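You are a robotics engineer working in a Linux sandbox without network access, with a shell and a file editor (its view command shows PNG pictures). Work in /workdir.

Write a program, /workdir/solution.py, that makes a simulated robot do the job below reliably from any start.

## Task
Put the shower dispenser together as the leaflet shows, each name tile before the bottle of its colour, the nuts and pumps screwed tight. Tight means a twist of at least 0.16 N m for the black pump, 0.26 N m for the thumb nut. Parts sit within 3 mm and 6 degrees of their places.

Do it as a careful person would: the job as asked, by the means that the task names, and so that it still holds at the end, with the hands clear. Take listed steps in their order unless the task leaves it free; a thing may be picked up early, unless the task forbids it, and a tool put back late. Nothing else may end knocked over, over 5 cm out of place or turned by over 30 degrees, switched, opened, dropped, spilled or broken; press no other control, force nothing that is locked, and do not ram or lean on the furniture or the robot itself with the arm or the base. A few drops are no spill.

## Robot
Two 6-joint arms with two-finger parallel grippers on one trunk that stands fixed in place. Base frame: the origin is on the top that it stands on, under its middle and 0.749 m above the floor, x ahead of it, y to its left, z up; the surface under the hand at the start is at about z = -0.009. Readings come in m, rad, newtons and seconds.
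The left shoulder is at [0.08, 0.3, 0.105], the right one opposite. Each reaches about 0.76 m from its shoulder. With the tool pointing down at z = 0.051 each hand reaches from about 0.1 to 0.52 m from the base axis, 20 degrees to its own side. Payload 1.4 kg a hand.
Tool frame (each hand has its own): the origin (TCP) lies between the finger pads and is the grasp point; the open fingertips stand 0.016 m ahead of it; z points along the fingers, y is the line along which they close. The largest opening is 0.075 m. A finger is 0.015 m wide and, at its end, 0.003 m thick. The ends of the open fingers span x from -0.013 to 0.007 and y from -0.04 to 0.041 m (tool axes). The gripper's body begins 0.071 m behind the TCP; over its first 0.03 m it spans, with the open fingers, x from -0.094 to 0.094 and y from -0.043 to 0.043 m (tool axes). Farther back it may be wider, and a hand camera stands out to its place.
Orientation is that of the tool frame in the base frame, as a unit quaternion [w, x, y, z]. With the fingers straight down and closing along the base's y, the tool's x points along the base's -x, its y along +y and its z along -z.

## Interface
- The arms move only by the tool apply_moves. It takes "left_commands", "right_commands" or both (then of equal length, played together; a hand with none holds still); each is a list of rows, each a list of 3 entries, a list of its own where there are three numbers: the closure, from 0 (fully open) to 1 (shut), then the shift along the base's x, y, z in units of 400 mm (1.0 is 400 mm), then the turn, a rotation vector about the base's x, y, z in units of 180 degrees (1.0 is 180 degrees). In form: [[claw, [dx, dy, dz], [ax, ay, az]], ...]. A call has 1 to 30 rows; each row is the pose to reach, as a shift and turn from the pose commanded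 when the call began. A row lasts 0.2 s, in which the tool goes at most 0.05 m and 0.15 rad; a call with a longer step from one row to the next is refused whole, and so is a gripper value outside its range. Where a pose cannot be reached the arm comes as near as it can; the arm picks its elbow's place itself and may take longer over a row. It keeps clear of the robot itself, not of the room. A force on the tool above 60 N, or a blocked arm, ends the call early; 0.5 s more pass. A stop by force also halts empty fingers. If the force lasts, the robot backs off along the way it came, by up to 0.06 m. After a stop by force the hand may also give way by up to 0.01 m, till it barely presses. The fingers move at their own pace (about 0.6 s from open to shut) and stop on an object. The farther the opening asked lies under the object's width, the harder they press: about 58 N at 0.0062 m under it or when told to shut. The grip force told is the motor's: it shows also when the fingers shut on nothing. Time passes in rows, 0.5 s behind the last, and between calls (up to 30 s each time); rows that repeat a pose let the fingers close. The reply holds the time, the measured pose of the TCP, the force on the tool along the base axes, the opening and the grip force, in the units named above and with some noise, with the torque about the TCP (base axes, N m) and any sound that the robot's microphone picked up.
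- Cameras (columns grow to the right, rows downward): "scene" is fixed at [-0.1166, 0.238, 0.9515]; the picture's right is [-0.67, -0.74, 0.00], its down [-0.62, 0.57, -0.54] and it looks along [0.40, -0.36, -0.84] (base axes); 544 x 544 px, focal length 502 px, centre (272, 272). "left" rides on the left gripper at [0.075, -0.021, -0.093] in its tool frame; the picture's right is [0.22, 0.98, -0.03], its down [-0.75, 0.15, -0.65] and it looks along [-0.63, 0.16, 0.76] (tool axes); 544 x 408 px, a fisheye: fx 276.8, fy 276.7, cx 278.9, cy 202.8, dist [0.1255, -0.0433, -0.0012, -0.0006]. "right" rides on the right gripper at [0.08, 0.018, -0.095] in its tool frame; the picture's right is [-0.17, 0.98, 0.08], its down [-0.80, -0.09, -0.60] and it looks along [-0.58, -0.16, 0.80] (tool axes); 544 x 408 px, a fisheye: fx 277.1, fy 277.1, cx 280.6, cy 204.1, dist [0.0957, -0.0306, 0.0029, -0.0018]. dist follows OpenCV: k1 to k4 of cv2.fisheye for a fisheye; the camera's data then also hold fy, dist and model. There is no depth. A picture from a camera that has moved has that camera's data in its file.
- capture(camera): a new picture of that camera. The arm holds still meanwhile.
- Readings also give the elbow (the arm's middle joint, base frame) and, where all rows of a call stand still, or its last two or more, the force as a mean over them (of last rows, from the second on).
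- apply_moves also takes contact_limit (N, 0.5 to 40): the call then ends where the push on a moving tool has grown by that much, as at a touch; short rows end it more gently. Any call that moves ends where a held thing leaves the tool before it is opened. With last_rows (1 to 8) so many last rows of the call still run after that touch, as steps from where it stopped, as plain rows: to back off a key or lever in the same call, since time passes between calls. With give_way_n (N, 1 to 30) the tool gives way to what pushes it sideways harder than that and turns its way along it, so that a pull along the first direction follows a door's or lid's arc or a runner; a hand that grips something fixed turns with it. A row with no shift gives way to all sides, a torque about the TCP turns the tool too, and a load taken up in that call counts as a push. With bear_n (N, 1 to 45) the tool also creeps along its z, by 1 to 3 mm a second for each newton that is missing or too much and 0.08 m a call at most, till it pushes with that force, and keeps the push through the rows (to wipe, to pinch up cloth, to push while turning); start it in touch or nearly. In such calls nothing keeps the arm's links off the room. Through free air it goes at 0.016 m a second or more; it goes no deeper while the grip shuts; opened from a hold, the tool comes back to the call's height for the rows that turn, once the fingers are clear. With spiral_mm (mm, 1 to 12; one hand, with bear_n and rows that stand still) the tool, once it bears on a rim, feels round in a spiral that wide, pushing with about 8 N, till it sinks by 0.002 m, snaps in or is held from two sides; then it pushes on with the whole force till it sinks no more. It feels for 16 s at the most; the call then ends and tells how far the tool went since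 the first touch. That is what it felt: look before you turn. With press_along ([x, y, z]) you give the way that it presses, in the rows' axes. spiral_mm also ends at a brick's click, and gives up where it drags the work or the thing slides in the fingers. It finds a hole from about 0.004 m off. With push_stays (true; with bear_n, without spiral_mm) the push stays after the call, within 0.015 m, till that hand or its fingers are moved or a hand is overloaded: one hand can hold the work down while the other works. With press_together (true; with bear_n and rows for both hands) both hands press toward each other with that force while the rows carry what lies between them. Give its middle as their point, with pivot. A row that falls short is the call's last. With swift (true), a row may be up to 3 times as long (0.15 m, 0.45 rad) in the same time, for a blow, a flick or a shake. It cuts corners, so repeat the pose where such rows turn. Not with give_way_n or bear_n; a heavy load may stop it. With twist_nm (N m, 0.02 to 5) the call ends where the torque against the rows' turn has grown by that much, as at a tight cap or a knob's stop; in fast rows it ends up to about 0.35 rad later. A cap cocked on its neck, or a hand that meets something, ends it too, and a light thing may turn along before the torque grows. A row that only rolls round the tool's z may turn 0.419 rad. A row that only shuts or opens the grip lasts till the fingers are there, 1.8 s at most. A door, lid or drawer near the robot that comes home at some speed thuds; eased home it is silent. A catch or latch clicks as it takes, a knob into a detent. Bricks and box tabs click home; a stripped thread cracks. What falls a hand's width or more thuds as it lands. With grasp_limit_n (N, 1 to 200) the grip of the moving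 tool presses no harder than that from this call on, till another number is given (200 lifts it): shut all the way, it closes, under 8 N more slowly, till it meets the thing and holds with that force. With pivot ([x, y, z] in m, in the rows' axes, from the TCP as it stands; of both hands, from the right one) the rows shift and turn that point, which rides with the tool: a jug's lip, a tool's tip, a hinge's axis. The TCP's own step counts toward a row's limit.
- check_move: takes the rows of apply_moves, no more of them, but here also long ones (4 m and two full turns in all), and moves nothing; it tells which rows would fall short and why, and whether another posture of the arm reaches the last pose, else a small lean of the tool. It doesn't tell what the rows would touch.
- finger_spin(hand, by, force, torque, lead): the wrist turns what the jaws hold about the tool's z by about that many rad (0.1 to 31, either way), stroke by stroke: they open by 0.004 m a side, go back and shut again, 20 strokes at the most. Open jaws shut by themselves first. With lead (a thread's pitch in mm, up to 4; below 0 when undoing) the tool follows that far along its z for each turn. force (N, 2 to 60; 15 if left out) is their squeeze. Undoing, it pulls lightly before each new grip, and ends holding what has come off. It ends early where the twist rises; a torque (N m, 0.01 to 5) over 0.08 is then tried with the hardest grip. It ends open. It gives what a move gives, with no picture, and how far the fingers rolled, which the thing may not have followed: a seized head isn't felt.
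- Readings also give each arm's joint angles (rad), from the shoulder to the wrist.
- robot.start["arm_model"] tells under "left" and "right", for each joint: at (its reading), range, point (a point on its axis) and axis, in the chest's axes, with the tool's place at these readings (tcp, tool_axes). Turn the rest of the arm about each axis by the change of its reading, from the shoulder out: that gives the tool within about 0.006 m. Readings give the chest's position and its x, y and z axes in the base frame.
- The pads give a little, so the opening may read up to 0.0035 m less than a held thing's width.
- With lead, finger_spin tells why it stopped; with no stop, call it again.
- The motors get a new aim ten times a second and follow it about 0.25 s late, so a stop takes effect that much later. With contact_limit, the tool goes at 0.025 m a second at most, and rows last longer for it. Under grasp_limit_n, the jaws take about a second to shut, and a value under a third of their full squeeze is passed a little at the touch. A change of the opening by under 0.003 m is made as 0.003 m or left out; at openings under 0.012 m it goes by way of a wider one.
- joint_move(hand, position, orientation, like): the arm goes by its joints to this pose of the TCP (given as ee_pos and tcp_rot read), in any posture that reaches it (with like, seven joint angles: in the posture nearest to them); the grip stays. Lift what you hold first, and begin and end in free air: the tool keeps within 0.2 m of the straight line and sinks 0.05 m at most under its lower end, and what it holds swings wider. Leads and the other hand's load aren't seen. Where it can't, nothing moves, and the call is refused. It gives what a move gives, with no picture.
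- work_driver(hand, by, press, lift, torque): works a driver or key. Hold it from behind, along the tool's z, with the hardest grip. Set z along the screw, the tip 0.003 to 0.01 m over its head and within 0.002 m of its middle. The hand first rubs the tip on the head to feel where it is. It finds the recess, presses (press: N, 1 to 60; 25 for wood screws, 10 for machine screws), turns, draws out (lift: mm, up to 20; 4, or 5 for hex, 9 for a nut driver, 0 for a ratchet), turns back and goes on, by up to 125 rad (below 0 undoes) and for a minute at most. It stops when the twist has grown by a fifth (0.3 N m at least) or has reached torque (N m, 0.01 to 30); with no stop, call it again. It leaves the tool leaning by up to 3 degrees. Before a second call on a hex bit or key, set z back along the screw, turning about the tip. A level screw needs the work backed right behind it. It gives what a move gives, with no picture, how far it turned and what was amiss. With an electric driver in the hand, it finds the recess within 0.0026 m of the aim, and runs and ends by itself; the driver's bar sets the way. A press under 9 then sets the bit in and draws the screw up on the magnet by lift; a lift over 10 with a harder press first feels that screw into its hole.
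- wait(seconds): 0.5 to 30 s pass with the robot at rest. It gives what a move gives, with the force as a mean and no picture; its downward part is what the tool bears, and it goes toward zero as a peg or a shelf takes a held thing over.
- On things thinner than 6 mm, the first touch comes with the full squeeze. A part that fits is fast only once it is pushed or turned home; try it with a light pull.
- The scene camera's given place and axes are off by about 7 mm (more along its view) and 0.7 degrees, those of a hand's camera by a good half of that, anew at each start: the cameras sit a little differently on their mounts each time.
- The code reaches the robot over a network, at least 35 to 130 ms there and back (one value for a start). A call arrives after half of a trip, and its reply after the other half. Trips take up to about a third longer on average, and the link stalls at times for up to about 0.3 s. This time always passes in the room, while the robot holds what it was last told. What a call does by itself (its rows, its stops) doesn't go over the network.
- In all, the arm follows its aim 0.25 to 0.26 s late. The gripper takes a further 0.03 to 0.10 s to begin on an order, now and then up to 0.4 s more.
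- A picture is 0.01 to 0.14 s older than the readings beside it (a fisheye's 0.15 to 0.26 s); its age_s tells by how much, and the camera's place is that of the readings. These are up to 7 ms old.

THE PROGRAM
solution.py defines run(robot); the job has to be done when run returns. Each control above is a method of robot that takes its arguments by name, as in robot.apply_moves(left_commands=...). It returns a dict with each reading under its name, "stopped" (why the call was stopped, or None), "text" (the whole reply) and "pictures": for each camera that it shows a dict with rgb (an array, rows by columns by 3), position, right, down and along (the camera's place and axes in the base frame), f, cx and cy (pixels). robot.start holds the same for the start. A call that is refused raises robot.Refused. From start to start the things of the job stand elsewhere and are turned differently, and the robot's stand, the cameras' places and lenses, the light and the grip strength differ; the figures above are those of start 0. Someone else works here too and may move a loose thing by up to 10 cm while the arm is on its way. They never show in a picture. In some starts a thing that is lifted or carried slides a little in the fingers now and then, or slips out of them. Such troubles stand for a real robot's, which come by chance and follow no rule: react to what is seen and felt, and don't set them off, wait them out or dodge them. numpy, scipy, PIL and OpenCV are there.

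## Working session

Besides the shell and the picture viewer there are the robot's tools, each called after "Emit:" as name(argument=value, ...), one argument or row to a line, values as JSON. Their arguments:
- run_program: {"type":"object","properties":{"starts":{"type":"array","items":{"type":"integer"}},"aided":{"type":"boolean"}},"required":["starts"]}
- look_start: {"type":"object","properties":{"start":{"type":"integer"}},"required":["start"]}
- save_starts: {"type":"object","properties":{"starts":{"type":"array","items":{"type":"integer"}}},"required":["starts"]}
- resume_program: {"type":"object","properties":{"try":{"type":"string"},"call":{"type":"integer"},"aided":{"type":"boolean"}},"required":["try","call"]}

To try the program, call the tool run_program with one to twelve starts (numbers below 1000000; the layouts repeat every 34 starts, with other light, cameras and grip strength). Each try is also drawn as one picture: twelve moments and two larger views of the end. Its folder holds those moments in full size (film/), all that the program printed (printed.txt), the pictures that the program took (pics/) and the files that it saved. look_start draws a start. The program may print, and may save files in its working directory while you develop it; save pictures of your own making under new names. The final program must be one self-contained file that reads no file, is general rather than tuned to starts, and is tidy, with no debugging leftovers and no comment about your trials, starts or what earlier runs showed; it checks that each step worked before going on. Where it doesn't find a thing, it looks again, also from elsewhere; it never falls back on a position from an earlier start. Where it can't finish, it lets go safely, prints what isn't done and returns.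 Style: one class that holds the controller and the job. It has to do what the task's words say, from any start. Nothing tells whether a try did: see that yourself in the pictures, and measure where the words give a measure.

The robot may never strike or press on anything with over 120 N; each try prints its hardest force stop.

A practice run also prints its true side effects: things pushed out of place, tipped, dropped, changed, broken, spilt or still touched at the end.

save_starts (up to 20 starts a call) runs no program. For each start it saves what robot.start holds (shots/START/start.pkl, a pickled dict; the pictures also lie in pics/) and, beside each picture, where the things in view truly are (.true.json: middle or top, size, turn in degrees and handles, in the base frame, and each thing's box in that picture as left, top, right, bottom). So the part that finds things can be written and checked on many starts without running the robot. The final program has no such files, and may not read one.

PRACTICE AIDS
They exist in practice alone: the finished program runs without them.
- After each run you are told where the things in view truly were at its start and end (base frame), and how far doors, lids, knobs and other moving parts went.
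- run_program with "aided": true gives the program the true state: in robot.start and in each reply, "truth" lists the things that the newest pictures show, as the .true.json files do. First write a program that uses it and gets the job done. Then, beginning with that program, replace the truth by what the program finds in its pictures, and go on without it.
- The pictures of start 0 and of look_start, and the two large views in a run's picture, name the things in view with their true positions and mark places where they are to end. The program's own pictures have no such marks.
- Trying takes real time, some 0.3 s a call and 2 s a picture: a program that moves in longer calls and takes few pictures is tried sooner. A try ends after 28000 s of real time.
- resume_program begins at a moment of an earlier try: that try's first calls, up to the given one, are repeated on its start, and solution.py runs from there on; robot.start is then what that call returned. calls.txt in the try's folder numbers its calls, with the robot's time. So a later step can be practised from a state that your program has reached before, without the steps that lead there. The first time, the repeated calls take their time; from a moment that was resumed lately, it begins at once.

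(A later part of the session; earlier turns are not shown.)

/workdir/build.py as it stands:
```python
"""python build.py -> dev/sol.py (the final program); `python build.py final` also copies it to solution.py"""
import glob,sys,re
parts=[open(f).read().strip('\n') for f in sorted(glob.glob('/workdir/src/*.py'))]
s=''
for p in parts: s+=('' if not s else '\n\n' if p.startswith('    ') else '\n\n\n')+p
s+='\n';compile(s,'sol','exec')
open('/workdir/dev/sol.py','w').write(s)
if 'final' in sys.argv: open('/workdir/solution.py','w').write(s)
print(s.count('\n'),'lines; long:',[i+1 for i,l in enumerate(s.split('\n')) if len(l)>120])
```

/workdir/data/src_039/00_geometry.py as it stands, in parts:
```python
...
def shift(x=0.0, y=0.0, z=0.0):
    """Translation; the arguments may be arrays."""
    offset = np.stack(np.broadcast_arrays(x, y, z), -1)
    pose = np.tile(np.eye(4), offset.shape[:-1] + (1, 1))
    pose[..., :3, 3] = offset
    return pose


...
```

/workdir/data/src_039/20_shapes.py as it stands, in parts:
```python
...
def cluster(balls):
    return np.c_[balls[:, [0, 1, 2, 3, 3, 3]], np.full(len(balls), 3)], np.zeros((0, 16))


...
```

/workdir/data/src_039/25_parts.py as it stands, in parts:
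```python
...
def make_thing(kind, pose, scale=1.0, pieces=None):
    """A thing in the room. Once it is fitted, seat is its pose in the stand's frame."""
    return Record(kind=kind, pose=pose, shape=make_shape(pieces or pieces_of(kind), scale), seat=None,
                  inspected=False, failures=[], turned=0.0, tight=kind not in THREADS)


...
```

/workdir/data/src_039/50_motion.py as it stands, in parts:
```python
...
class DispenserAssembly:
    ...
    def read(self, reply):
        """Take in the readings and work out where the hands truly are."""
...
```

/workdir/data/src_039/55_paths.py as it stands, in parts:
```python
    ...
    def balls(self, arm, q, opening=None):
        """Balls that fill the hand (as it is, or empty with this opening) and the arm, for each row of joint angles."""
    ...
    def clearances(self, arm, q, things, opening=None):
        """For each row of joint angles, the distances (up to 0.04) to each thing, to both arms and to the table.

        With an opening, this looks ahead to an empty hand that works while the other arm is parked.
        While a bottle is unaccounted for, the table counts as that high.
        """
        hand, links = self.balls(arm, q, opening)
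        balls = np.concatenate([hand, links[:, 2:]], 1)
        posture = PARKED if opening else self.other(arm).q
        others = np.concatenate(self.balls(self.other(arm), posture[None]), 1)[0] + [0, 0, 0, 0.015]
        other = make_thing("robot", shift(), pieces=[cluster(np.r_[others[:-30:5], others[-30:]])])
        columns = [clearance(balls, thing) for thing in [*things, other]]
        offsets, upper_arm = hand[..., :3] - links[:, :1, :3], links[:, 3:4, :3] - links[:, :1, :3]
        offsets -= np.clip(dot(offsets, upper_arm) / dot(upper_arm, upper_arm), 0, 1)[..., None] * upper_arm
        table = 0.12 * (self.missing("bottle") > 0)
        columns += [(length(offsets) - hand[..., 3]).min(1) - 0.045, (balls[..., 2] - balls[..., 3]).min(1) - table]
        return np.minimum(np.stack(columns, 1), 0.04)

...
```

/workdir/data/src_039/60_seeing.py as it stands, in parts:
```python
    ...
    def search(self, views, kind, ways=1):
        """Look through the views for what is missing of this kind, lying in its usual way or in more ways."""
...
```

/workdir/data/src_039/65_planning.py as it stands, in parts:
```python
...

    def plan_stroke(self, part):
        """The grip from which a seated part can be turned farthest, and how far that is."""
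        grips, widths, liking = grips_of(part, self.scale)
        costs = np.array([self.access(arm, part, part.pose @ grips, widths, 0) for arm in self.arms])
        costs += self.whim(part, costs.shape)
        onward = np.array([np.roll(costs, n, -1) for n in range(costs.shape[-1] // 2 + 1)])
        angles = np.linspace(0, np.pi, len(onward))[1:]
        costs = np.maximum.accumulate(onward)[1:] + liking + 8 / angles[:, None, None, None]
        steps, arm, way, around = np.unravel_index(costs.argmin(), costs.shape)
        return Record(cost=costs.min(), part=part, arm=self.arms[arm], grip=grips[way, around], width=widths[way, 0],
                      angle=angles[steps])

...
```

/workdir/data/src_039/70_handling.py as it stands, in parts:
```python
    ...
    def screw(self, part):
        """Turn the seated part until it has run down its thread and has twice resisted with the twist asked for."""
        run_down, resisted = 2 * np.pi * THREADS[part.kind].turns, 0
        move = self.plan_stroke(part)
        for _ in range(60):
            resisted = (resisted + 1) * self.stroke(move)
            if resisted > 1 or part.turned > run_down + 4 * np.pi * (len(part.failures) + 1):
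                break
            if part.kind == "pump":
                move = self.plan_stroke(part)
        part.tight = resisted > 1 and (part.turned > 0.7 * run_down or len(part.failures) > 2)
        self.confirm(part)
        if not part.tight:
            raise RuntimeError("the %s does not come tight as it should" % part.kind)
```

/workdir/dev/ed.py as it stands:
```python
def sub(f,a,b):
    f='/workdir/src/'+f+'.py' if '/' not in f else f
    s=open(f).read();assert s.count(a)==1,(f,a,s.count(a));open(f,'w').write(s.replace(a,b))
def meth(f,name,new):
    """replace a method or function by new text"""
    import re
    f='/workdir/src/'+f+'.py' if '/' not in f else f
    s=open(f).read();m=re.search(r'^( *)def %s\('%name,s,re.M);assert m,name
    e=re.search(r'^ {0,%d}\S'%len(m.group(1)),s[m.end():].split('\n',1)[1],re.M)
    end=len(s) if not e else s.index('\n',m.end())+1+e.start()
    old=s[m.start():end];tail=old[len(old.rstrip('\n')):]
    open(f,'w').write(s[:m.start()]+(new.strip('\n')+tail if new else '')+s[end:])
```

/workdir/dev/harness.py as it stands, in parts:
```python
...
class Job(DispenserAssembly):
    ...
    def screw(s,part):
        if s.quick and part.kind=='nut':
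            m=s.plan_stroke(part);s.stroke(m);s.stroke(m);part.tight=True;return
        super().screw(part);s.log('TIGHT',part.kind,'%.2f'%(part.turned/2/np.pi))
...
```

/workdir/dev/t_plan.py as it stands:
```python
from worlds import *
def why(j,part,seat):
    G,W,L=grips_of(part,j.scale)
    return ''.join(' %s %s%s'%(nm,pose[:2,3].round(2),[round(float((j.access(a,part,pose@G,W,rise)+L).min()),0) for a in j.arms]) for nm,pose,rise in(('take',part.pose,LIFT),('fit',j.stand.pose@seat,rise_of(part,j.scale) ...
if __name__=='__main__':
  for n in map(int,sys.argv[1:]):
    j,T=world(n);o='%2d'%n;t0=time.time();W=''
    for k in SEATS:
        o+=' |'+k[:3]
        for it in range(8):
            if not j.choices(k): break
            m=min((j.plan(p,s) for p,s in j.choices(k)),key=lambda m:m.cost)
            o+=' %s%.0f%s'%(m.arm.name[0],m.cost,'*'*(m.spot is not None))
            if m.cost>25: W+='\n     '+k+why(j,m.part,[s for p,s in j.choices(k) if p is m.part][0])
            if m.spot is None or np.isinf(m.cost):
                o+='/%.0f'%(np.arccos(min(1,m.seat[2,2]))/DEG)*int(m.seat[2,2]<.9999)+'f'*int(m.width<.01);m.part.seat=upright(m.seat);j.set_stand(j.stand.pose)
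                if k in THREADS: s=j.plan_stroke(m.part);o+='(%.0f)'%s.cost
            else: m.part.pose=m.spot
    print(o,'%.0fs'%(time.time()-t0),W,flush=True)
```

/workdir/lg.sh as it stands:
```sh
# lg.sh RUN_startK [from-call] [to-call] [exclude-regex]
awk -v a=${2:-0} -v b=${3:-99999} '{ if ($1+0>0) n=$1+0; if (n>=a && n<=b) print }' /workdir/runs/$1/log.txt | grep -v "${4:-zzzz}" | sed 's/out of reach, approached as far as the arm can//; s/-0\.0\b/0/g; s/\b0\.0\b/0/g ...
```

```bash
cd /workdir; cat m.py z.py; ls runs/039_start21/o_022* runs/039_start21/o_023*; grep -n "^ *21[5-9]\|^ *22[0-3]" runs/039_start21/calls.txt | cut -c1-120; python m.py 2 0.8 '039_start21/o_0223*'
```

```text
import sys,glob,cv2
sys.path.insert(0,'/workdir/dev');from mont import mont
F=[f for a in sys.argv[3:] for f in sorted(glob.glob('/workdir/runs/'+a))]
mont([cv2.imread(f) for f in F],int(sys.argv[1]),'/workdir/v/a.jpg',[f.split('start')[1][:-4] for f in F],float(sys.argv[2]))
"""z.py cols zoom x0 y0 x1 y1 'RUN/glob'... -> v/a.jpg (crops)"""
import sys,glob,cv2
sys.path.insert(0,'/workdir/dev');from mont import mont
k=float(sys.argv[2]);x0,y0,x1,y1=map(int,sys.argv[3:7])
F=[f for a in sys.argv[7:] for f in sorted(glob.glob('/workdir/runs/'+a))]
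mont([cv2.resize(cv2.imread(f)[y0:y1,x0:x1],None,fx=k,fy=k,interpolation=cv2.INTER_CUBIC) for f in F],int(sys.argv[1]),'/workdir/v/a.jpg',[f.split('start')[1][:-4] for f in F],1)
runs/039_start21/o_0223_held.jpg
runs/039_start21/o_0223_side.jpg
runs/039_start21/o_0236_held.jpg
215:215 504.3 s apply_moves
216:216 506.4 s apply_moves
217:217 513.4 s apply_moves
218:218 515.2 s apply_moves
219:219 516.6 s apply_moves
220:220 525.4 s apply_moves
221:221 527.6 s apply_moves
222:222 527.8 s capture
223:223 528.0 s capture
```

View /workdir/v/a.jpg

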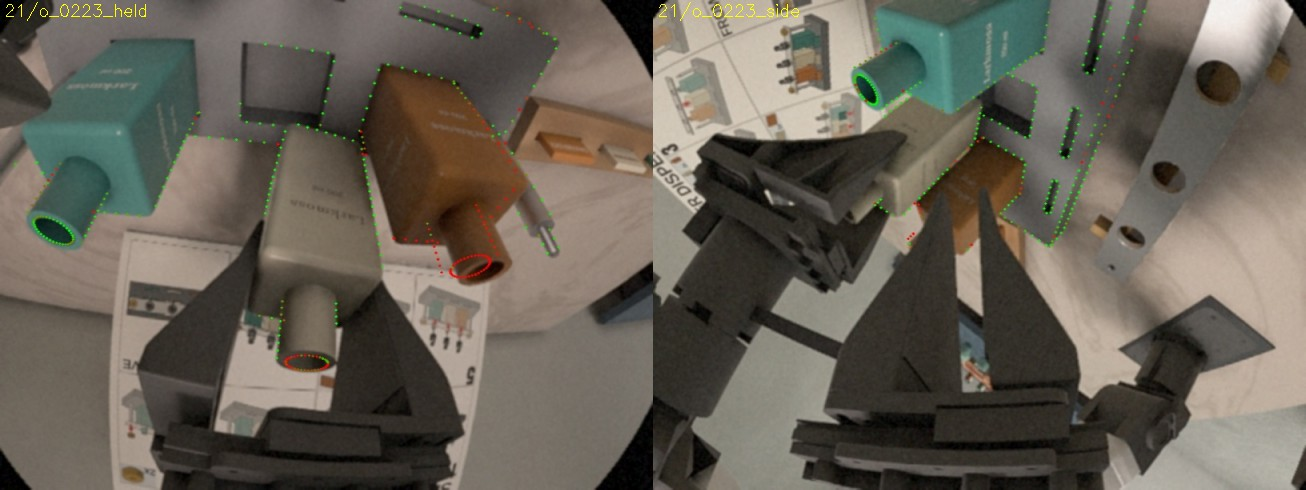

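```bash
cd /workdir/dev; cat > e.py <<'EOF'
from ed import *
sub('55_paths','''        others = np.concatenate(self.balls(self.other(arm), posture[None]), 1)[0] + [0, 0, 0, 0.015]
        other = make_thing("robot", shift(), pieces=[cluster(np.r_[others[:-30:5], others[-30:]])])
''','''        others = np.concatenate(self.balls(self.other(arm), posture[None]), 1)[0]
        others = np.r_[others[others[:, 3] > 0.013], others[::6]] + [0, 0, 0, 0.013]
        other = make_thing("robot", shift(), pieces=[cluster(others)])
''')
EOF
python e.py; cd ..; python m.py 2 0.8 '039_start19/o_0731*' '039_start19/o_0844*'; for s in 3 15 41; do grep -B3 "mouth [0-9]\.[0-9] 8 False" runs/039_start$s/log.txt | grep "OVER\|PECK" | cut -c1-120; done
```

```text
1040 t2226 OVER kin 18.3 [2.3 0.6 18.3 | -0.3 -0.4 -0.3] black pump (-3 -2) foot 66 yaw -66 tilt 1
1045 t2236 PECK pump mouth 8.9 8 False
1469 t3148 OVER kin 17.7 [-1.2 0.3 17.8 | 0.0 0.8 0.4] black pump (-8 7) foot 67 yaw 223 tilt 1
1474 t3159 PECK pump mouth 8.9 8 False
1351 t2819 OVER kin 19.9 [-1.4 0.0 19.5 | 0.5 0.4 0.4] black pump (-10 3) foot 70 yaw 239 tilt 2
1357 t2830 PECK pump mouth 9.2 8 False
1042 t2153 OVER kin 17.6 [1.2 -0.5 18.1 | 0.1 -0.3 -0.4] black pump (-6 2) foot 62 yaw 236 tilt 3
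1055 t2174 PECK pump mouth 8.4 8 False
```

View /workdir/v/a.jpg

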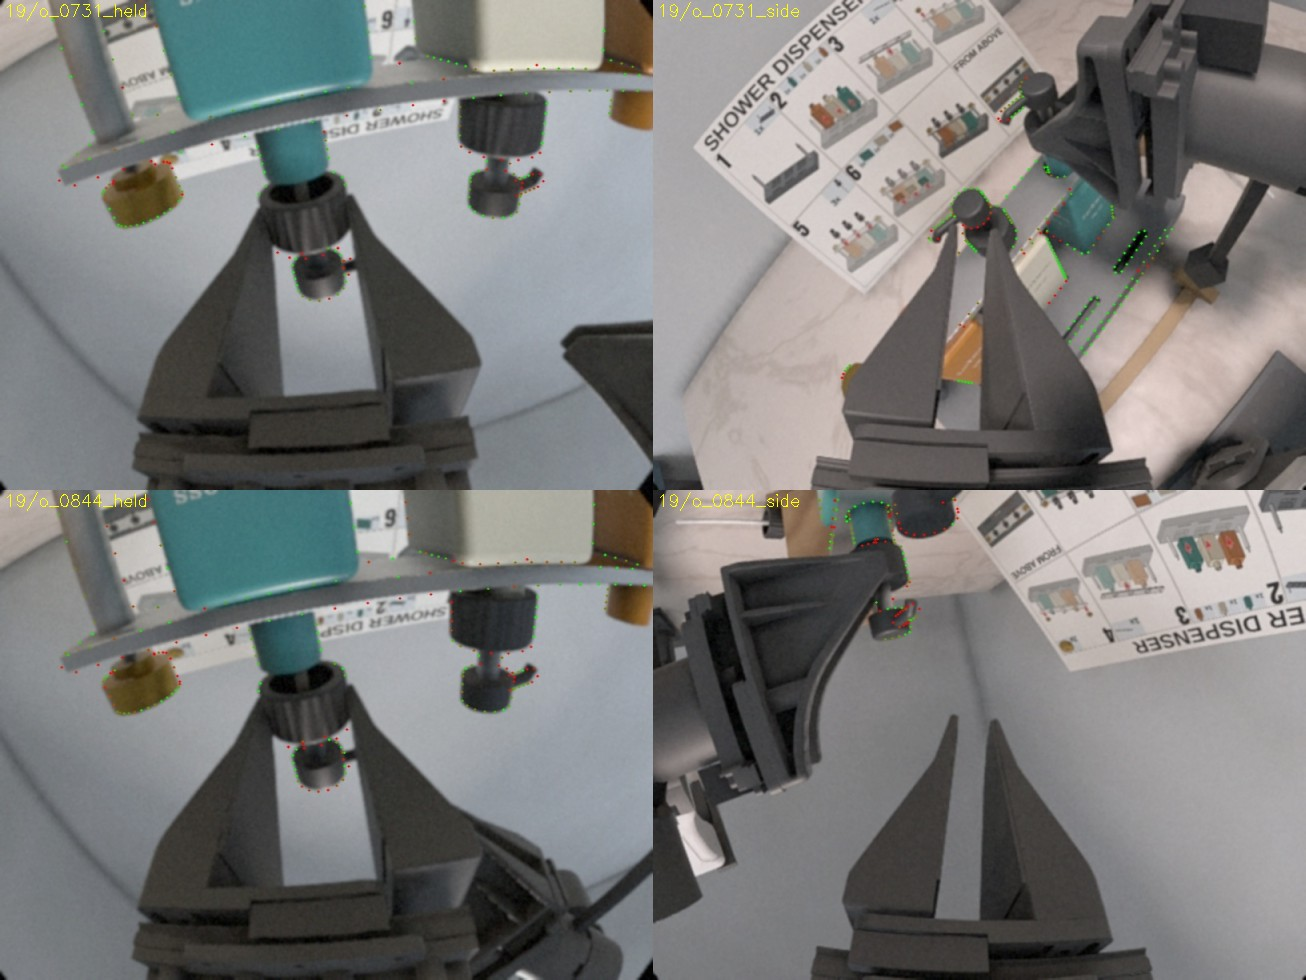

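```bash
cd /workdir; python z.py 3 2.2 280 90 480 390 '039_start19/o_0723_held*' '039_start19/o_0731_held*' '039_start19/o_0844_held*'; ./lg.sh 039_start19 723 740 | cut -c1-130
```

```text
723 t1534 stand1 0.55 n126 [1.2 0.7 -1.1 | -0.1 0 0.1] z -1.1
723 t1534 stand1 0.69 n153 [-0.1 -1.7 0.2 | 0 -0.1 -0.3] z -0.9
723 t1534 held 0.56 [-0.5 -0.1 0.9 | -0.2 0.7 0]
723 t1534 OVER kin 23.9 [1.6 -0.6 24.8 | -0.3 1.1 -0.2] black pump (-6 3) foot 74 yaw 260 tilt 1
725 t1538 settle 2 [-0.3 -1.4 11.6 | 0.6 0.5 -0.2] -> [0.4 0.4 -0.2 | -0.5 0.5 -0.2]
731 t1545 stand1 0.57 n125 [0 -0.3 0.3 | 0 0 -0.1] z -0.3
731 t1545 stand1 0.67 n139 [0 -1.5 0.1 | 0.1 0.1 -0.3] z -0.2
731 t1545 held 0.57 [0.3 0 -0.5 | -0.3 0.2 -0.1]
731 t1545 OVER kin 18.1 [0.4 -0.4 17.4 | -0.2 0.4 0.3] black pump (-8 4) foot 67 yaw 260 tilt 1
734 t1550 settle 3 [-0.7 -0.7 4.1 | 0 0.3 0.3] -> [-0.1 0.2 -0.9 | -0.9 0 0.3]
740 t1558 stand1 0.58 n128 [0.3 0 0.1 | 0 0 -0.1] z -0.1
740 t1558 stand1 0.68 n139 [-0.5 -1.7 -0.7 | 0.1 0 -0.1] z -0.8
740 t1558 held 0.62 [-0.2 0 0.2 | -0.2 0.3 0.1]
740 t1558 OVER kin 16.7 [-0.5 0.4 16.7 | -0.3 0 0.6] black pump (-8 4) foot 66 yaw 261 tilt 1
```

View /workdir/v/a.jpg

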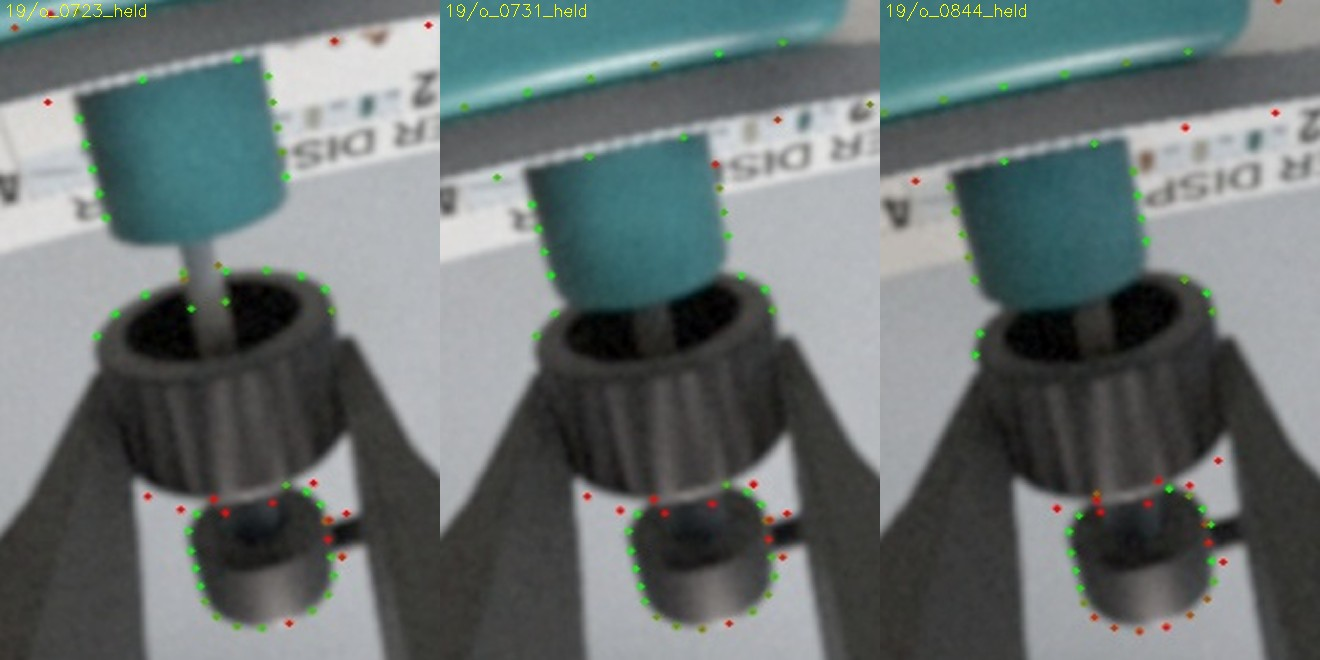

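```bash
cd /workdir/dev; cat > t_col.py <<'EOF'
import re,glob,sys,numpy as np
np.set_printoptions(precision=1,suppress=True,linewidth=170)
A=[]
for run in sys.argv[1:]:
  for f in sorted(glob.glob('/workdir/runs/%s_start*/log.txt'%run)):
    L=open(f).read().split('\n');S=[];lean=''
    for l in L:
        if 'STOCK' in l: s=float(l.split('s=')[1][:5])
        if 'TAKE pump' in l: lean=l.split()[4][0]+l.split('lean')[1].split()[0]
        m=re.search(r'OVER kin \S+ \[(\S+) (\S+) (\S+) \| (\S+) (\S+) \S+\] black pump \((\S+) (\S+)\) foot \S+ yaw (\S+)',l)
        if m:
            x,y,z,rx,ry,tx,ty,yaw=map(float,m.groups());a=np.radians(yaw-90);o=7.2*s*np.array([np.cos(a),np.sin(a)])
            if o@[tx-x,ty-y]<0: o=-o
            t=np.array([tx,ty])-o+20*np.radians([ry,-rx]);S.append([x,y,z,*t])
        if 'PECK' in l:
            if 'PECK pump mouth' in l and float(l.split()[5])<20 and S:
                S=np.array(S);e=(S[:,:2]-S[:,3:]).mean(0);A.append([*e,*S[-1,:2],'True' in l])
                if int(l.split()[6])>2: print(f.split('/')[3][:3],f.split('start')[1][:-8],lean,l.split()[6:],'est-true',e,'last',S[-1,:2],'misses',' '.join('%.1f,%.1f'%tuple(p[:2]) for p in S[1:-1]))
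            S=[]
A=np.array(A);print('bias',A[:,:2].mean(0),A[:,:2].std(0),'entered at',A[A[:,4]>0,2:4].mean(0),A[A[:,4]>0,2:4].std(0))
EOF
python t_col.py 038 039
```

```text
038 10 l60 ['3', 'True'] est-true [ 0.9 -1.2] last [0.4 0.1] misses -1.7,-0.6 0.1,-0.6
038 11 r-70 ['3', 'True'] est-true [0.7 0.9] last [0.5 0.7] misses 0.3,-0.3 0.1,0.5
038 12 r-80 ['4', 'True'] est-true [1.1 1.4] last [-0.1  1.7] misses -0.9,-0.1 -1.1,-0.8 1.2,0.9
038 13 l-70 ['3', 'True'] est-true [1.7 0.4] last [0.4 1.1] misses 1.4,-1.9 2.3,-1.9
038 13 r-80 ['3', 'True'] est-true [0.5 0.8] last [-1.3  1.4] misses -0.5,0.9 -0.8,-0.5
038 13 r60 ['6', 'True'] est-true [ 1.4 -0.7] last [-0.7 -0.5] misses 1.2,0.7 0.2,0.4 -0.5,0.3 1.0,-0.5 -0.3,0.8
038 16 l60 ['3', 'True'] est-true [-0.  -0.9] last [ 0.9 -0. ] misses -0.6,0.2 0.9,-1.0
038 33 r60 ['6', 'True'] est-true [ 1.6 -2.5] last [ 1.2 -0.2] misses -1.0,-0.2 -0.3,-0.3 0.5,0.9 0.4,-1.4 -0.0,2.0
038 5 r-60 ['4', 'True'] est-true [-0.8 -0.5] last [-0.3 -0.2] misses -0.9,0.8 -1.8,-1.7 -0.3,-1.7
038 6 l-88 ['8', 'False'] est-true [-0.6 -0.6] last [0.1 1.4] misses -2.0,1.9 1.4,-1.4 -1.5,-1.1 0.7,-0.6 -0.6,-0.7 0.8,-1.0
038 8 r-88 ['3', 'True'] est-true [ 1.3 -3.5] last [-0.1 -0.3] misses -0.4,-2.2 1.3,0.8
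038 8 r-88 ['3', 'True'] est-true [ 0.3 -1.4] last [-0.5 -0.1] misses 1.8,-0.4 0.3,0.3
038 9 r-80 ['3', 'True'] est-true [1.1 0.3] last [-1.   0.4] misses 0.2,0.2 -0.9,-0.5
038 9 r-88 ['3', 'True'] est-true [-0.6 -1.6] last [-0.4  0.2] misses 3.0,-0.5 0.8,1.3
039 0 r-80 ['4', 'True'] est-true [0.7 0.5] last [0.4 1.4] misses 1.2,0.2 1.0,-0.5 1.3,-0.1
039 15 r-80 ['4', 'True'] est-true [1.1 0.4] last [-1.3  0.8] misses -1.4,2.2 0.5,0.7 -2.1,1.3
039 15 r-80 ['4', 'True'] est-true [0.1 2.6] last [-0.6  1.8] misses -0.9,-0.7 0.7,0.2 -1.4,1.7
039 15 r-70 ['8', 'False'] est-true [1.1 1.8] last [-1.4  0. ] misses -1.0,0.9 1.0,-1.2 -0.7,0.3 -2.3,0.4 -0.7,-0.4 0.5,0.1
039 15 r-70 ['3', 'True'] est-true [1.3 1.5] last [-0.9  0.1] misses 1.7,-0.7 -1.6,0.7
039 17 l-80 ['4', 'True'] est-true [0.6 2.1] last [0.7 1.4] misses 1.0,-1.4 -1.5,1.3 1.0,-1.1
039 18 r-88 ['6', 'True'] est-true [ 1.6 -0. ] last [1.3 0.3] misses 1.1,0.5 0.5,0.6 0.3,0.6 0.4,0.8 -0.9,1.3
039 19 l60 ['3', 'True'] est-true [ 0.5 -1.1] last [2. 0.] misses 2.6,0.9 -2.5,-0.5
039 19 r-88 ['8', 'False'] est-true [-0.  -3.7] last [-0.3 -1.8] misses 0.4,-0.4 -0.5,0.4 -1.5,-1.0 0.7,0.4 -0.1,0.6 -1.4,-1.0
039 19 r-88 ['8', 'False'] est-true [ 0.5 -0.7] last [-0.1 -0.6] misses -2.5,-2.1 -0.8,2.6 -1.4,-2.3 3.9,1.8 -1.5,-2.5 -0.1,1.1
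039 19 l60 ['7', 'True'] est-true [ 3.  -2.1] last [3.1 1.9] misses 1.2,0.2 2.2,-0.1 0.1,-0.7 -1.0,0.9 1.1,-0.7 1.6,-0.5
039 3 r60 ['8', 'False'] est-true [-1.6 -0.8] last [2.3 0.6] misses 1.3,0.4 -1.8,1.8 -1.2,-1.1 0.8,0.6 -1.1,-0.8 -1.9,0.3
039 3 r60 ['8', 'False'] est-true [ 1.5 -1.8] last [-1.2  0.3] misses -0.8,0.3 0.0,-0.5 -1.6,0.0 -0.1,1.0 1.3,0.6 -0.1,0.3 -0.3,-0.9 0.5,1.6
039 41 r-80 ['4', 'True'] est-true [-0.7  2.4] last [0.3 1.4] misses -0.2,0.7 -0.7,0.7 0.3,2.5
039 41 l-80 ['8', 'False'] est-true [0.9 0.1] last [ 1.2 -0.5] misses 2.8,-0.5 -0.0,0.9 0.1,0.0 0.6,0.3 -0.9,0.9 -0.1,-0.1
bias [0.2 0.1] [0.9 1.3] entered at [-0.1  0.7] [0.8 0.9]
```

```bash
cd /workdir; python - <<'EOF'
import numpy as np
r=np.random.default_rng(0);N=20000
b=r.normal(size=(N,2))*np.where(r.random((N,1))<.3,[1.1,1.9],[.5,.6]);b=b[:,0]+1j*b[:,1]
for f in(.55,.65,.75,.9):
    n=np.arange(12);p=f*1.2*n**.5*np.exp(2.4j*n)+.7*(r.normal(size=(N,12))+1j*r.normal(size=(N,12)))
    ok=np.logical_or.accumulate(abs(p-b[:,None])<1.2,1);print(f,(1-ok.mean(0))[[0,1,3,7,11]].round(3))
EOF
grep "stroke pump\|take pump\|TAKE pump\|MOVED\|MISHAP\|FORCE" runs/039_start20/log.txt | cut -c1-110 | head -50; for s in 20 41; do grep "stand1\|stand2" runs/039_start$s/log.txt | awk '{y=$12; sub(/\]/,"",y); if (y>1.5||y<-1.5) printf "%s:%s ",$1,y}'; echo; done
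```

```text
0.55 [0.515 0.347 0.193 0.104 0.066]
0.65 [0.51  0.351 0.201 0.111 0.077]
0.75 [0.51  0.363 0.214 0.129 0.097]
0.9 [0.515 0.376 0.238 0.168 0.146]
440 t942 TAKE pump right cost 5.2 lean -80 w31 [ 0.408 -0.218  0.019] 
500 t1086 take pump left cost 6.0 lean -48 w31 [0.356 0.216 0.131] angle 120
509 t1110 stroke pump 0.32  black pump (4 6) foot 46 yaw 143 tilt 0
509 t1110 take pump left cost 7.2 lean -70 w31 [0.356 0.216 0.13 ] angle 96
520 t1137 stroke pump 0.58  black pump (6 -5) foot 45 yaw 48 tilt 0
520 t1137 take pump left cost 6.0 lean -48 w31 [0.355 0.215 0.131] angle 120
530 t1165 stroke pump 0.90  black pump (-6 -3) foot 44 yaw -68 tilt 0
530 t1165 take pump left cost 6.3 lean -60 w31 [0.357 0.217 0.128] angle 108
539 t1190 stroke pump 1.20  black pump (-0 7) foot 43 yaw 184 tilt 0
539 t1190 take pump left cost 6.4 lean -60 w31 [0.356 0.217 0.128] angle 120
548 t1215 stroke pump 1.52  black pump (7 -3) foot 42 yaw 68 tilt 0
548 t1215 take pump left cost 6.2 lean -48 w31 [0.356 0.217 0.127] angle 120
557 t1239 stroke pump 1.84  black pump (-6 -5) foot 41 yaw -48 tilt 0
557 t1239 take pump right cost 10.3 lean -70 w31 [0.356 0.216 0.125] angle 60
569 t1270 stroke pump 2.00  black pump (-6 2) foot 41 yaw 253 tilt 0
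569 t1270 take pump left cost 6.4 lean -36 w31 [0.355 0.217 0.124] angle 132
579 t1299 stroke pump 2.32  black pump (5 5) foot 40 yaw 139 tilt 0
579 t1299 take pump left cost 7.9 lean -70 w31 [0.355 0.215 0.125] angle 96
590 t1319 stroke pump 2.35 RESISTED black pump (6 5) foot 40 yaw 128 tilt 0
590 t1319 take pump left cost 8.6 lean -70 w31 [0.355 0.216 0.126] angle 84
   MOVED dispenser stand (0.336, 0.223, 0.057) [0.337, 0.227, 0.057] call 598
602 t1335 stroke pump 2.36 RESISTED black pump (5 6) foot 40 yaw 130 tilt 0
606 t1344 TAKE pump left cost 6.1 lean -80 w31 [ 0.255 -0.121  0.016] 
655 t1456 take pump left cost 6.0 lean -36 w31 [0.376 0.292 0.131] angle 132
664 t1477 stroke pump 0.32  black pump (5 7) foot 46 yaw 145 tilt 0
664 t1477 take pump left cost 9.0 lean -60 w31 [0.376 0.292 0.13 ] angle 72
673 t1498 stroke pump 0.52  black pump (7 -1) foot 45 yaw 73 tilt 0
673 t1498 take pump left cost 6.2 lean -36 w31 [0.378 0.292 0.13 ] angle 120
682 t1521 stroke pump 0.84  black pump (-5 -4) foot 44 yaw -42 tilt 0
682 t1521 take pump left cost 21.8 lean -36 w31 [0.376 0.293 0.128] angle 24
691 t1536 stroke pump 0.90  black pump (-7 -2) foot 44 yaw -66 tilt 0
691 t1536 take pump left cost 12.0 lean -80 w31 [0.378 0.293 0.128] angle 60
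702 t1560 stroke pump 1.07  black pump (-6 5) foot 44 yaw 234 tilt 0
702 t1560 take pump left cost 6.1 lean -36 w31 [0.378 0.292 0.128] angle 132
711 t1585 stroke pump 1.38  black pump (6 4) foot 43 yaw 119 tilt 0
711 t1585 take pump left cost 12.5 lean -80 w31 [0.376 0.29  0.127] angle 48
723 t1609 stroke pump 1.52  black pump (7 -2) foot 42 yaw 71 tilt 0
723 t1609 take pump left cost 6.4 lean -36 w31 [0.377 0.293 0.127] angle 132
734 t1639 stroke pump 1.84  black pump (-5 -4) foot 41 yaw -44 tilt 0
734 t1639 take pump left cost 22.1 lean -36 w31 [0.376 0.292 0.125] angle 24
743 t1652 stroke pump 1.90  black pump (-7 -2) foot 41 yaw -68 tilt 0
743 t1652 take pump left cost 12.5 lean -80 w31 [0.377 0.292 0.125] angle 60
753 t1676 stroke pump 2.06  black pump (-6 6) foot 41 yaw 233 tilt 0
753 t1676 take pump left cost 6.4 lean -36 w31 [0.377 0.293 0.125] angle 132
768 t1709 stroke pump 2.35 RESISTED black pump (6 6) foot 40 yaw 130 tilt 0
768 t1709 take pump left cost 11.7 lean -80 w31 [0.376 0.291 0.124] angle 60
   MOVED dispenser stand (0.334, 0.229, 0.057) [0.322, 0.245, 0.057] call 775
779 t1728 stroke pump 2.38 RESISTED black pump (7 5) foot 40 yaw 130 tilt 0
783 t1739 MISHAP pump the stand is not where it was @ advance screw confirm see_stand
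857 t1873 TAKE pump right cost 7.4 lean 60 w31 [ 0.181 -0.191  0.015] 
147:-0.3 152:-0.4 152:-0.1 157:-0.2 177:-0.4 177:-0.1 180:-0.1 180:-0.1 186:-0.0 186:-0.0 211:-0.1 211:-0.1 216:-0.1 229:-0.3 258:-0.3 261:-0.2 270:-0.1 275:-0.2 288:-0.1 323:-0.1 323:-0.4 326:-0.6 339:-0.7 350:-0.7 381:-0.0 395:-0.0 415:-0.2 456:-0.2 459:-0.1 464:-0.2 477:-0.4 492:-0.3 500:-0.2 513:-0.5 534:-0.0 543:-0.1 552:-0.1 562:-0.1 573:-0.4 582:-0.0 593:-0.2 622:-0.0 622:-0.1 625:-0.1 629:-0.1 640:-0.8 646:-0.1 646:-0.8 655:-0.7 667:-0.8 685:-0.1 695:-0.3 706:-0.1 715:-0.3 747:-0.3 771:-1.3 783:-0.6 869:-0.0 869:-0.0 873:-0.1 877:-0.0 886:-0.1 893:-0.2 899:-0.1 907:-0.1 911:-0.3 932:-0.3 956:-0.3 985:-0.4 1020:-0.4 1067:-0.3 1067:-0.2 1070:-0.2 1070:-0.1 1083:-0.4 1107:-0.5 1111:-0.1 1111:-0.3 1124:-0.4 1133:-0.3 1149:-0.0 
146:-0.2 162:-0.0 184:-0.2 184:-0.4 187:-0.5 195:-0.1 195:-0.4 221:-0.4 225:-0.5 238:-0.1 238:-0.3 247:-0.2 267:-0.3 270:-0.0 270:-0.0 283:-0.3 289:-0.2 302:-0.1 339:-0.0 352:-0.0 373:-0.0 415:-0.2 428:-0.0 467:-0.0 472:-0.1 476:-0.7 489:-0.0 499:-0.2 507:-0.2 507:-0.0 522:-0.2 530:-0.3 541:-0.1 560:-0.2 589:-0.4 609:-0.1 619:-1.1 688:-0.1 694:-0.4 723:-0.1 735:-0.1 746:-0.1 755:-0.0 788:-0.0 797:-0.1 810:-0.2 832:-1.1 957:-0.1 976:-0.2 983:-0.2 998:-0.1 1019:-0.2 1060:-0.0 1064:1.6 1078:-0.9 1091:-0.1 1103:-0.0 1111:-0.0 1121:-0.1 1149:-0.6 1167:-0.2 1177:-0.4 1197:-0.1 1207:-0.1 1250:-0.1 1250:-0.5 1255:-0.4 1270:-0.3 1270:-0.2 1284:-0.2 1284:-0.1 1297:-0.3 1306:-0.1 1318:-0.0 1321:-0.1 1334:-0.0 1360:-0.2 
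```

```bash
cd /workdir/dev; cat > t_yaw2.py <<'EOF'
import re,glob,sys,numpy as np,collections
D=collections.defaultdict(list)
for run in sys.argv[1:]:
  for f in sorted(glob.glob('/workdir/runs/%s_start*/log.txt'%run)):
    pend=None;nres=0
    for l in open(f):
        w=l.split()
        if ' take ' in l and 'lean' in l: lean=abs(int(w[8]))
        if ' stroke ' in l and 'MISHAP' not in l: nres=(nres+1)*('RESISTED' in l);pend=(run,w[3],min(nres,2),lean)
        m=re.search(r'stand\d (\S+) n\d+ \[(\S+) (\S+) \S+ \| \S+ \S+ (\S+)\]',l)
        if m and pend: D[pend].append(float(m.group(4)) if float(m.group(1))>.35 else -9.9);pend=None
for k in sorted(D):
    v=np.array(D[k]);print(*k,len(v),'mean %.2f'%v.mean(),np.sort(v)[:6])
EOF
python t_yaw2.py 038 039
```

```text
038 nut 0 0 12 mean 0.02 [-0.2 -0.2 -0.1 -0.1 -0.1 -0. ]
038 nut 0 10 42 mean -0.01 [-0.3 -0.2 -0.2 -0.2 -0.2 -0.1]
038 nut 0 20 159 mean -0.02 [-0.7 -0.6 -0.5 -0.4 -0.4 -0.4]
038 nut 0 30 144 mean -0.04 [-0.7 -0.7 -0.6 -0.5 -0.5 -0.5]
038 nut 0 40 58 mean 0.02 [-0.3 -0.2 -0.2 -0.2 -0.2 -0.2]
038 nut 1 0 1 mean 0.20 [0.2]
038 nut 1 10 4 mean 0.10 [0.  0.  0.2 0.2]
038 nut 1 20 11 mean 0.16 [-0.2 -0.1  0.   0.1  0.1  0.1]
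038 nut 1 30 11 mean -0.02 [-0.4 -0.2 -0.2 -0.2 -0.1  0. ]
038 nut 1 40 3 mean -0.07 [-0.1 -0.1  0. ]
038 nut 2 0 1 mean -0.30 [-0.3]
038 nut 2 10 3 mean -0.07 [-0.1 -0.1  0. ]
038 nut 2 20 12 mean -0.03 [-0.4 -0.3 -0.2 -0.2 -0.  -0. ]
038 nut 2 30 8 mean -0.40 [-1.8 -1.2 -0.8 -0.1 -0.   0.2]
038 nut 2 40 3 mean -0.53 [-0.7 -0.6 -0.3]
038 pump 0 36 69 mean 0.05 [-0.7 -0.5 -0.4 -0.4 -0.4 -0.4]
038 pump 0 48 54 mean -0.00 [-0.8 -0.7 -0.4 -0.4 -0.3 -0.3]
038 pump 0 60 66 mean -0.07 [-2.1 -1.2 -0.7 -0.6 -0.6 -0.5]
038 pump 0 70 35 mean -0.57 [-9.9 -2.  -2.  -1.5 -1.3 -1.3]
038 pump 0 80 8 mean -1.35 [-9.9 -0.4 -0.3 -0.3 -0.3 -0.3]
038 pump 1 36 13 mean -0.21 [-2.  -1.2 -0.4 -0.4 -0.3 -0.2]
038 pump 1 48 7 mean -0.13 [-1.4 -0.4 -0.2 -0.1  0.1  0.3]
038 pump 1 60 11 mean -1.32 [-9.9 -1.3 -1.1 -1.  -0.5 -0.3]
038 pump 1 70 5 mean -1.02 [-4.4 -0.4 -0.1 -0.1 -0.1]
038 pump 2 36 8 mean -0.10 [-2.2 -0.1 -0.1  0.1  0.2  0.3]
038 pump 2 48 14 mean -0.47 [-1.7 -1.4 -0.8 -0.8 -0.7 -0.6]
038 pump 2 60 8 mean -3.99 [-9.9 -9.9 -9.9 -1.  -0.5 -0.3]
038 pump 2 70 5 mean -2.92 [-9.9 -4.6 -0.2 -0.1  0.2]
038 pump 2 88 1 mean -0.80 [-0.8]
039 nut 0 20 24 mean -0.35 [-9.9 -0.4 -0.2 -0.2 -0.2 -0.1]
039 nut 0 30 16 mean -1.28 [-9.9 -9.9 -1.  -0.2 -0.2 -0.2]
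039 pump 0 36 82 mean -0.01 [-0.8 -0.8 -0.6 -0.4 -0.4 -0.4]
039 pump 0 48 69 mean 0.01 [-0.5 -0.5 -0.5 -0.5 -0.4 -0.4]
039 pump 0 60 57 mean -0.02 [-0.6 -0.5 -0.5 -0.4 -0.4 -0.3]
039 pump 0 70 27 mean -0.10 [-0.8 -0.6 -0.6 -0.6 -0.5 -0.4]
039 pump 0 80 14 mean 0.44 [-0.1  0.   0.1  0.1  0.3  0.3]
039 pump 1 36 15 mean -0.10 [-1.3 -0.5 -0.4 -0.2 -0.1  0. ]
039 pump 1 48 8 mean -0.16 [-1.1 -0.4 -0.2 -0.2  0.1  0.1]
039 pump 1 60 9 mean -0.31 [-1.9 -1.1 -0.3 -0.1 -0.  -0. ]
039 pump 1 70 1 mean -0.20 [-0.2]
039 pump 2 36 13 mean -0.27 [-1.7 -1.1 -0.7 -0.3 -0.2 -0.1]
039 pump 2 48 8 mean -0.54 [-2.5 -1.6 -0.4 -0.1 -0.1  0. ]
039 pump 2 60 5 mean -0.44 [-1.9 -0.3 -0.2 -0.1  0.3]
039 pump 2 70 4 mean -0.53 [-2.4 -0.1  0.   0.4]
039 pump 2 80 3 mean -3.90 [-9.9 -2.1  0.3]
```

```bash
cd /workdir/dev; cat > e.py <<'EOF'
from ed import *
sub('65_planning','''    def plan_stroke(self, part):
        """The grip from which a seated part can be turned farthest, and how far that is."""''','''    def plan_stroke(self, part, eagerness):
        """A grip from which a seated part can be turned far, and how far; a steep tool pushes the stand least."""''')
sub('65_planning','''+ liking + 8 / angles[:, None, None, None]
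''','''+ eagerness / angles[:, None, None, None]
        costs += liking + 5 * (1 + grips[..., 2, 2])
''')
sub('70_handling','''        move = self.plan_stroke(part)
        for _''','''        move = self.plan_stroke(part, 8)
        for _''')
sub('70_handling','''                move = self.plan_stroke(part)
''','''                move = self.plan_stroke(part, 2 if resisted else 8)
''')
sub('./harness.py','s.plan_stroke(part)','s.plan_stroke(part,8)')
sub('./t_plan.py','j.plan_stroke(m.part)','j.plan_stroke(m.part,8)')
EOF
python e.py; cd ..; python build.py; for k in bottle bar nut pump tile; do echo "$k takes $(cat runs/0{29,33,34,35,37,38,39}_*/log.txt | grep -c "TAKE $k")"; done; grep -H "MISHAP.*\(left the tool\|not in the fingers\)" runs/0{29,33,34,35,37,38}_*/log.txt | sed 's/runs.//; s/.log.txt//; s/; the commanded.*@/ @/' | cut -c1-170; grep -h "held" runs/03[4589]*/log.txt | grep -v MISHAP | wc -l; cat dev/t_jump.py | head -30
```

```text
1914 lines; long: []
bottle takes 216
bar takes 59
nut takes 118
pump takes 185
tile takes 145
029_start6:1370 t2326 MISHAP pump stopped in row 5 (left hand): the held thing left the tool @ advance screw stroke take glide follow send
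029_start8:1289 t2350 MISHAP pump stopped in row 2 (right hand): the held thing left the tool @ advance screw stroke take settle send
029_start9:649 t1080 MISHAP nut the nut is not in the fingers as it should be @ advance take check_grip
034_start16:1333 t2496 MISHAP pump the pump is not in the fingers as it should be @ advance screw stroke take check_grip
034_start16:1425 t2697 MISHAP tile stopped in row 16 (left hand): the held thing left the tool @ advance fit travel follow send
034_start16:1547 t2951 MISHAP tile the tile is not in the fingers as it should be @ advance take check_grip
035_start1:400 t868 MISHAP nut stopped in row 6 (right hand): the held thing left the tool @ advance glide follow send
037_start16:332 t671 MISHAP nut stopped in row 7 (left hand): the held thing left the tool @ advance glide follow send
038_start9:1656 t3349 MISHAP tile stopped in row 15 (left hand): the held thing left the tool @ advance fit travel follow send
1814
import sys,re,glob,numpy as np
LOW={'tile':.016,'pump':.1315-.085,'nut':.1266,'bottle':.008,'bar':.114}
for run in sys.argv[1:]:
  for f in sorted(glob.glob('/workdir/runs/%s_start*/log.txt'%run)):
    L=open(f).read().split('\n');s=1;last=None;n=0
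    for l in L:
        m=re.search(r'STOCK s=([\d.]+)',l)
        if m:s=float(m[1])
        m=re.search(r'TAKE (\w+) (\w+) cost \S+ lean (\S+) w(\d+)',l)
        if m:kind,lean,w=m[1],m[3],m[4];n=0
        if ' stand1 ' in l:n+=1
        m=re.search(r'held ([\d.]+) \[(.*)\|(.*)\]',l)
        if m:last=(m[1],np.array(m[2].split(),float),np.array(m[3].split(),float))
        m=re.search(r'^(\d+) .*OVER kin (\S+) \[(.*)\|(.*)\].*\((\S+) (\S+)\) foot (\S+) yaw \S+ tilt (\S+)',l)
        if m and last:
            true=float(m[7])-LOW[kind]*s*1e3;kin=float(m[2]);p=np.array(m[3].split(),float);exy=p[:2]-[float(m[5]),float(m[6])]
            jump=np.linalg.norm(last[1])>3.5 or abs(last[2][1])>5
            if jump or abs(p[2]-true)>4: print(f.split('/')[-2],m[1],kind,'lean',lean,'views',n,'share',last[0],'JUMP' if jump else '    ',last[1],last[2][1],'z err before %.0f after %.0f'%(kin-true,p[2]-true),'xy',exy.round(0) if kind!='pump' else '')
            n=0
```

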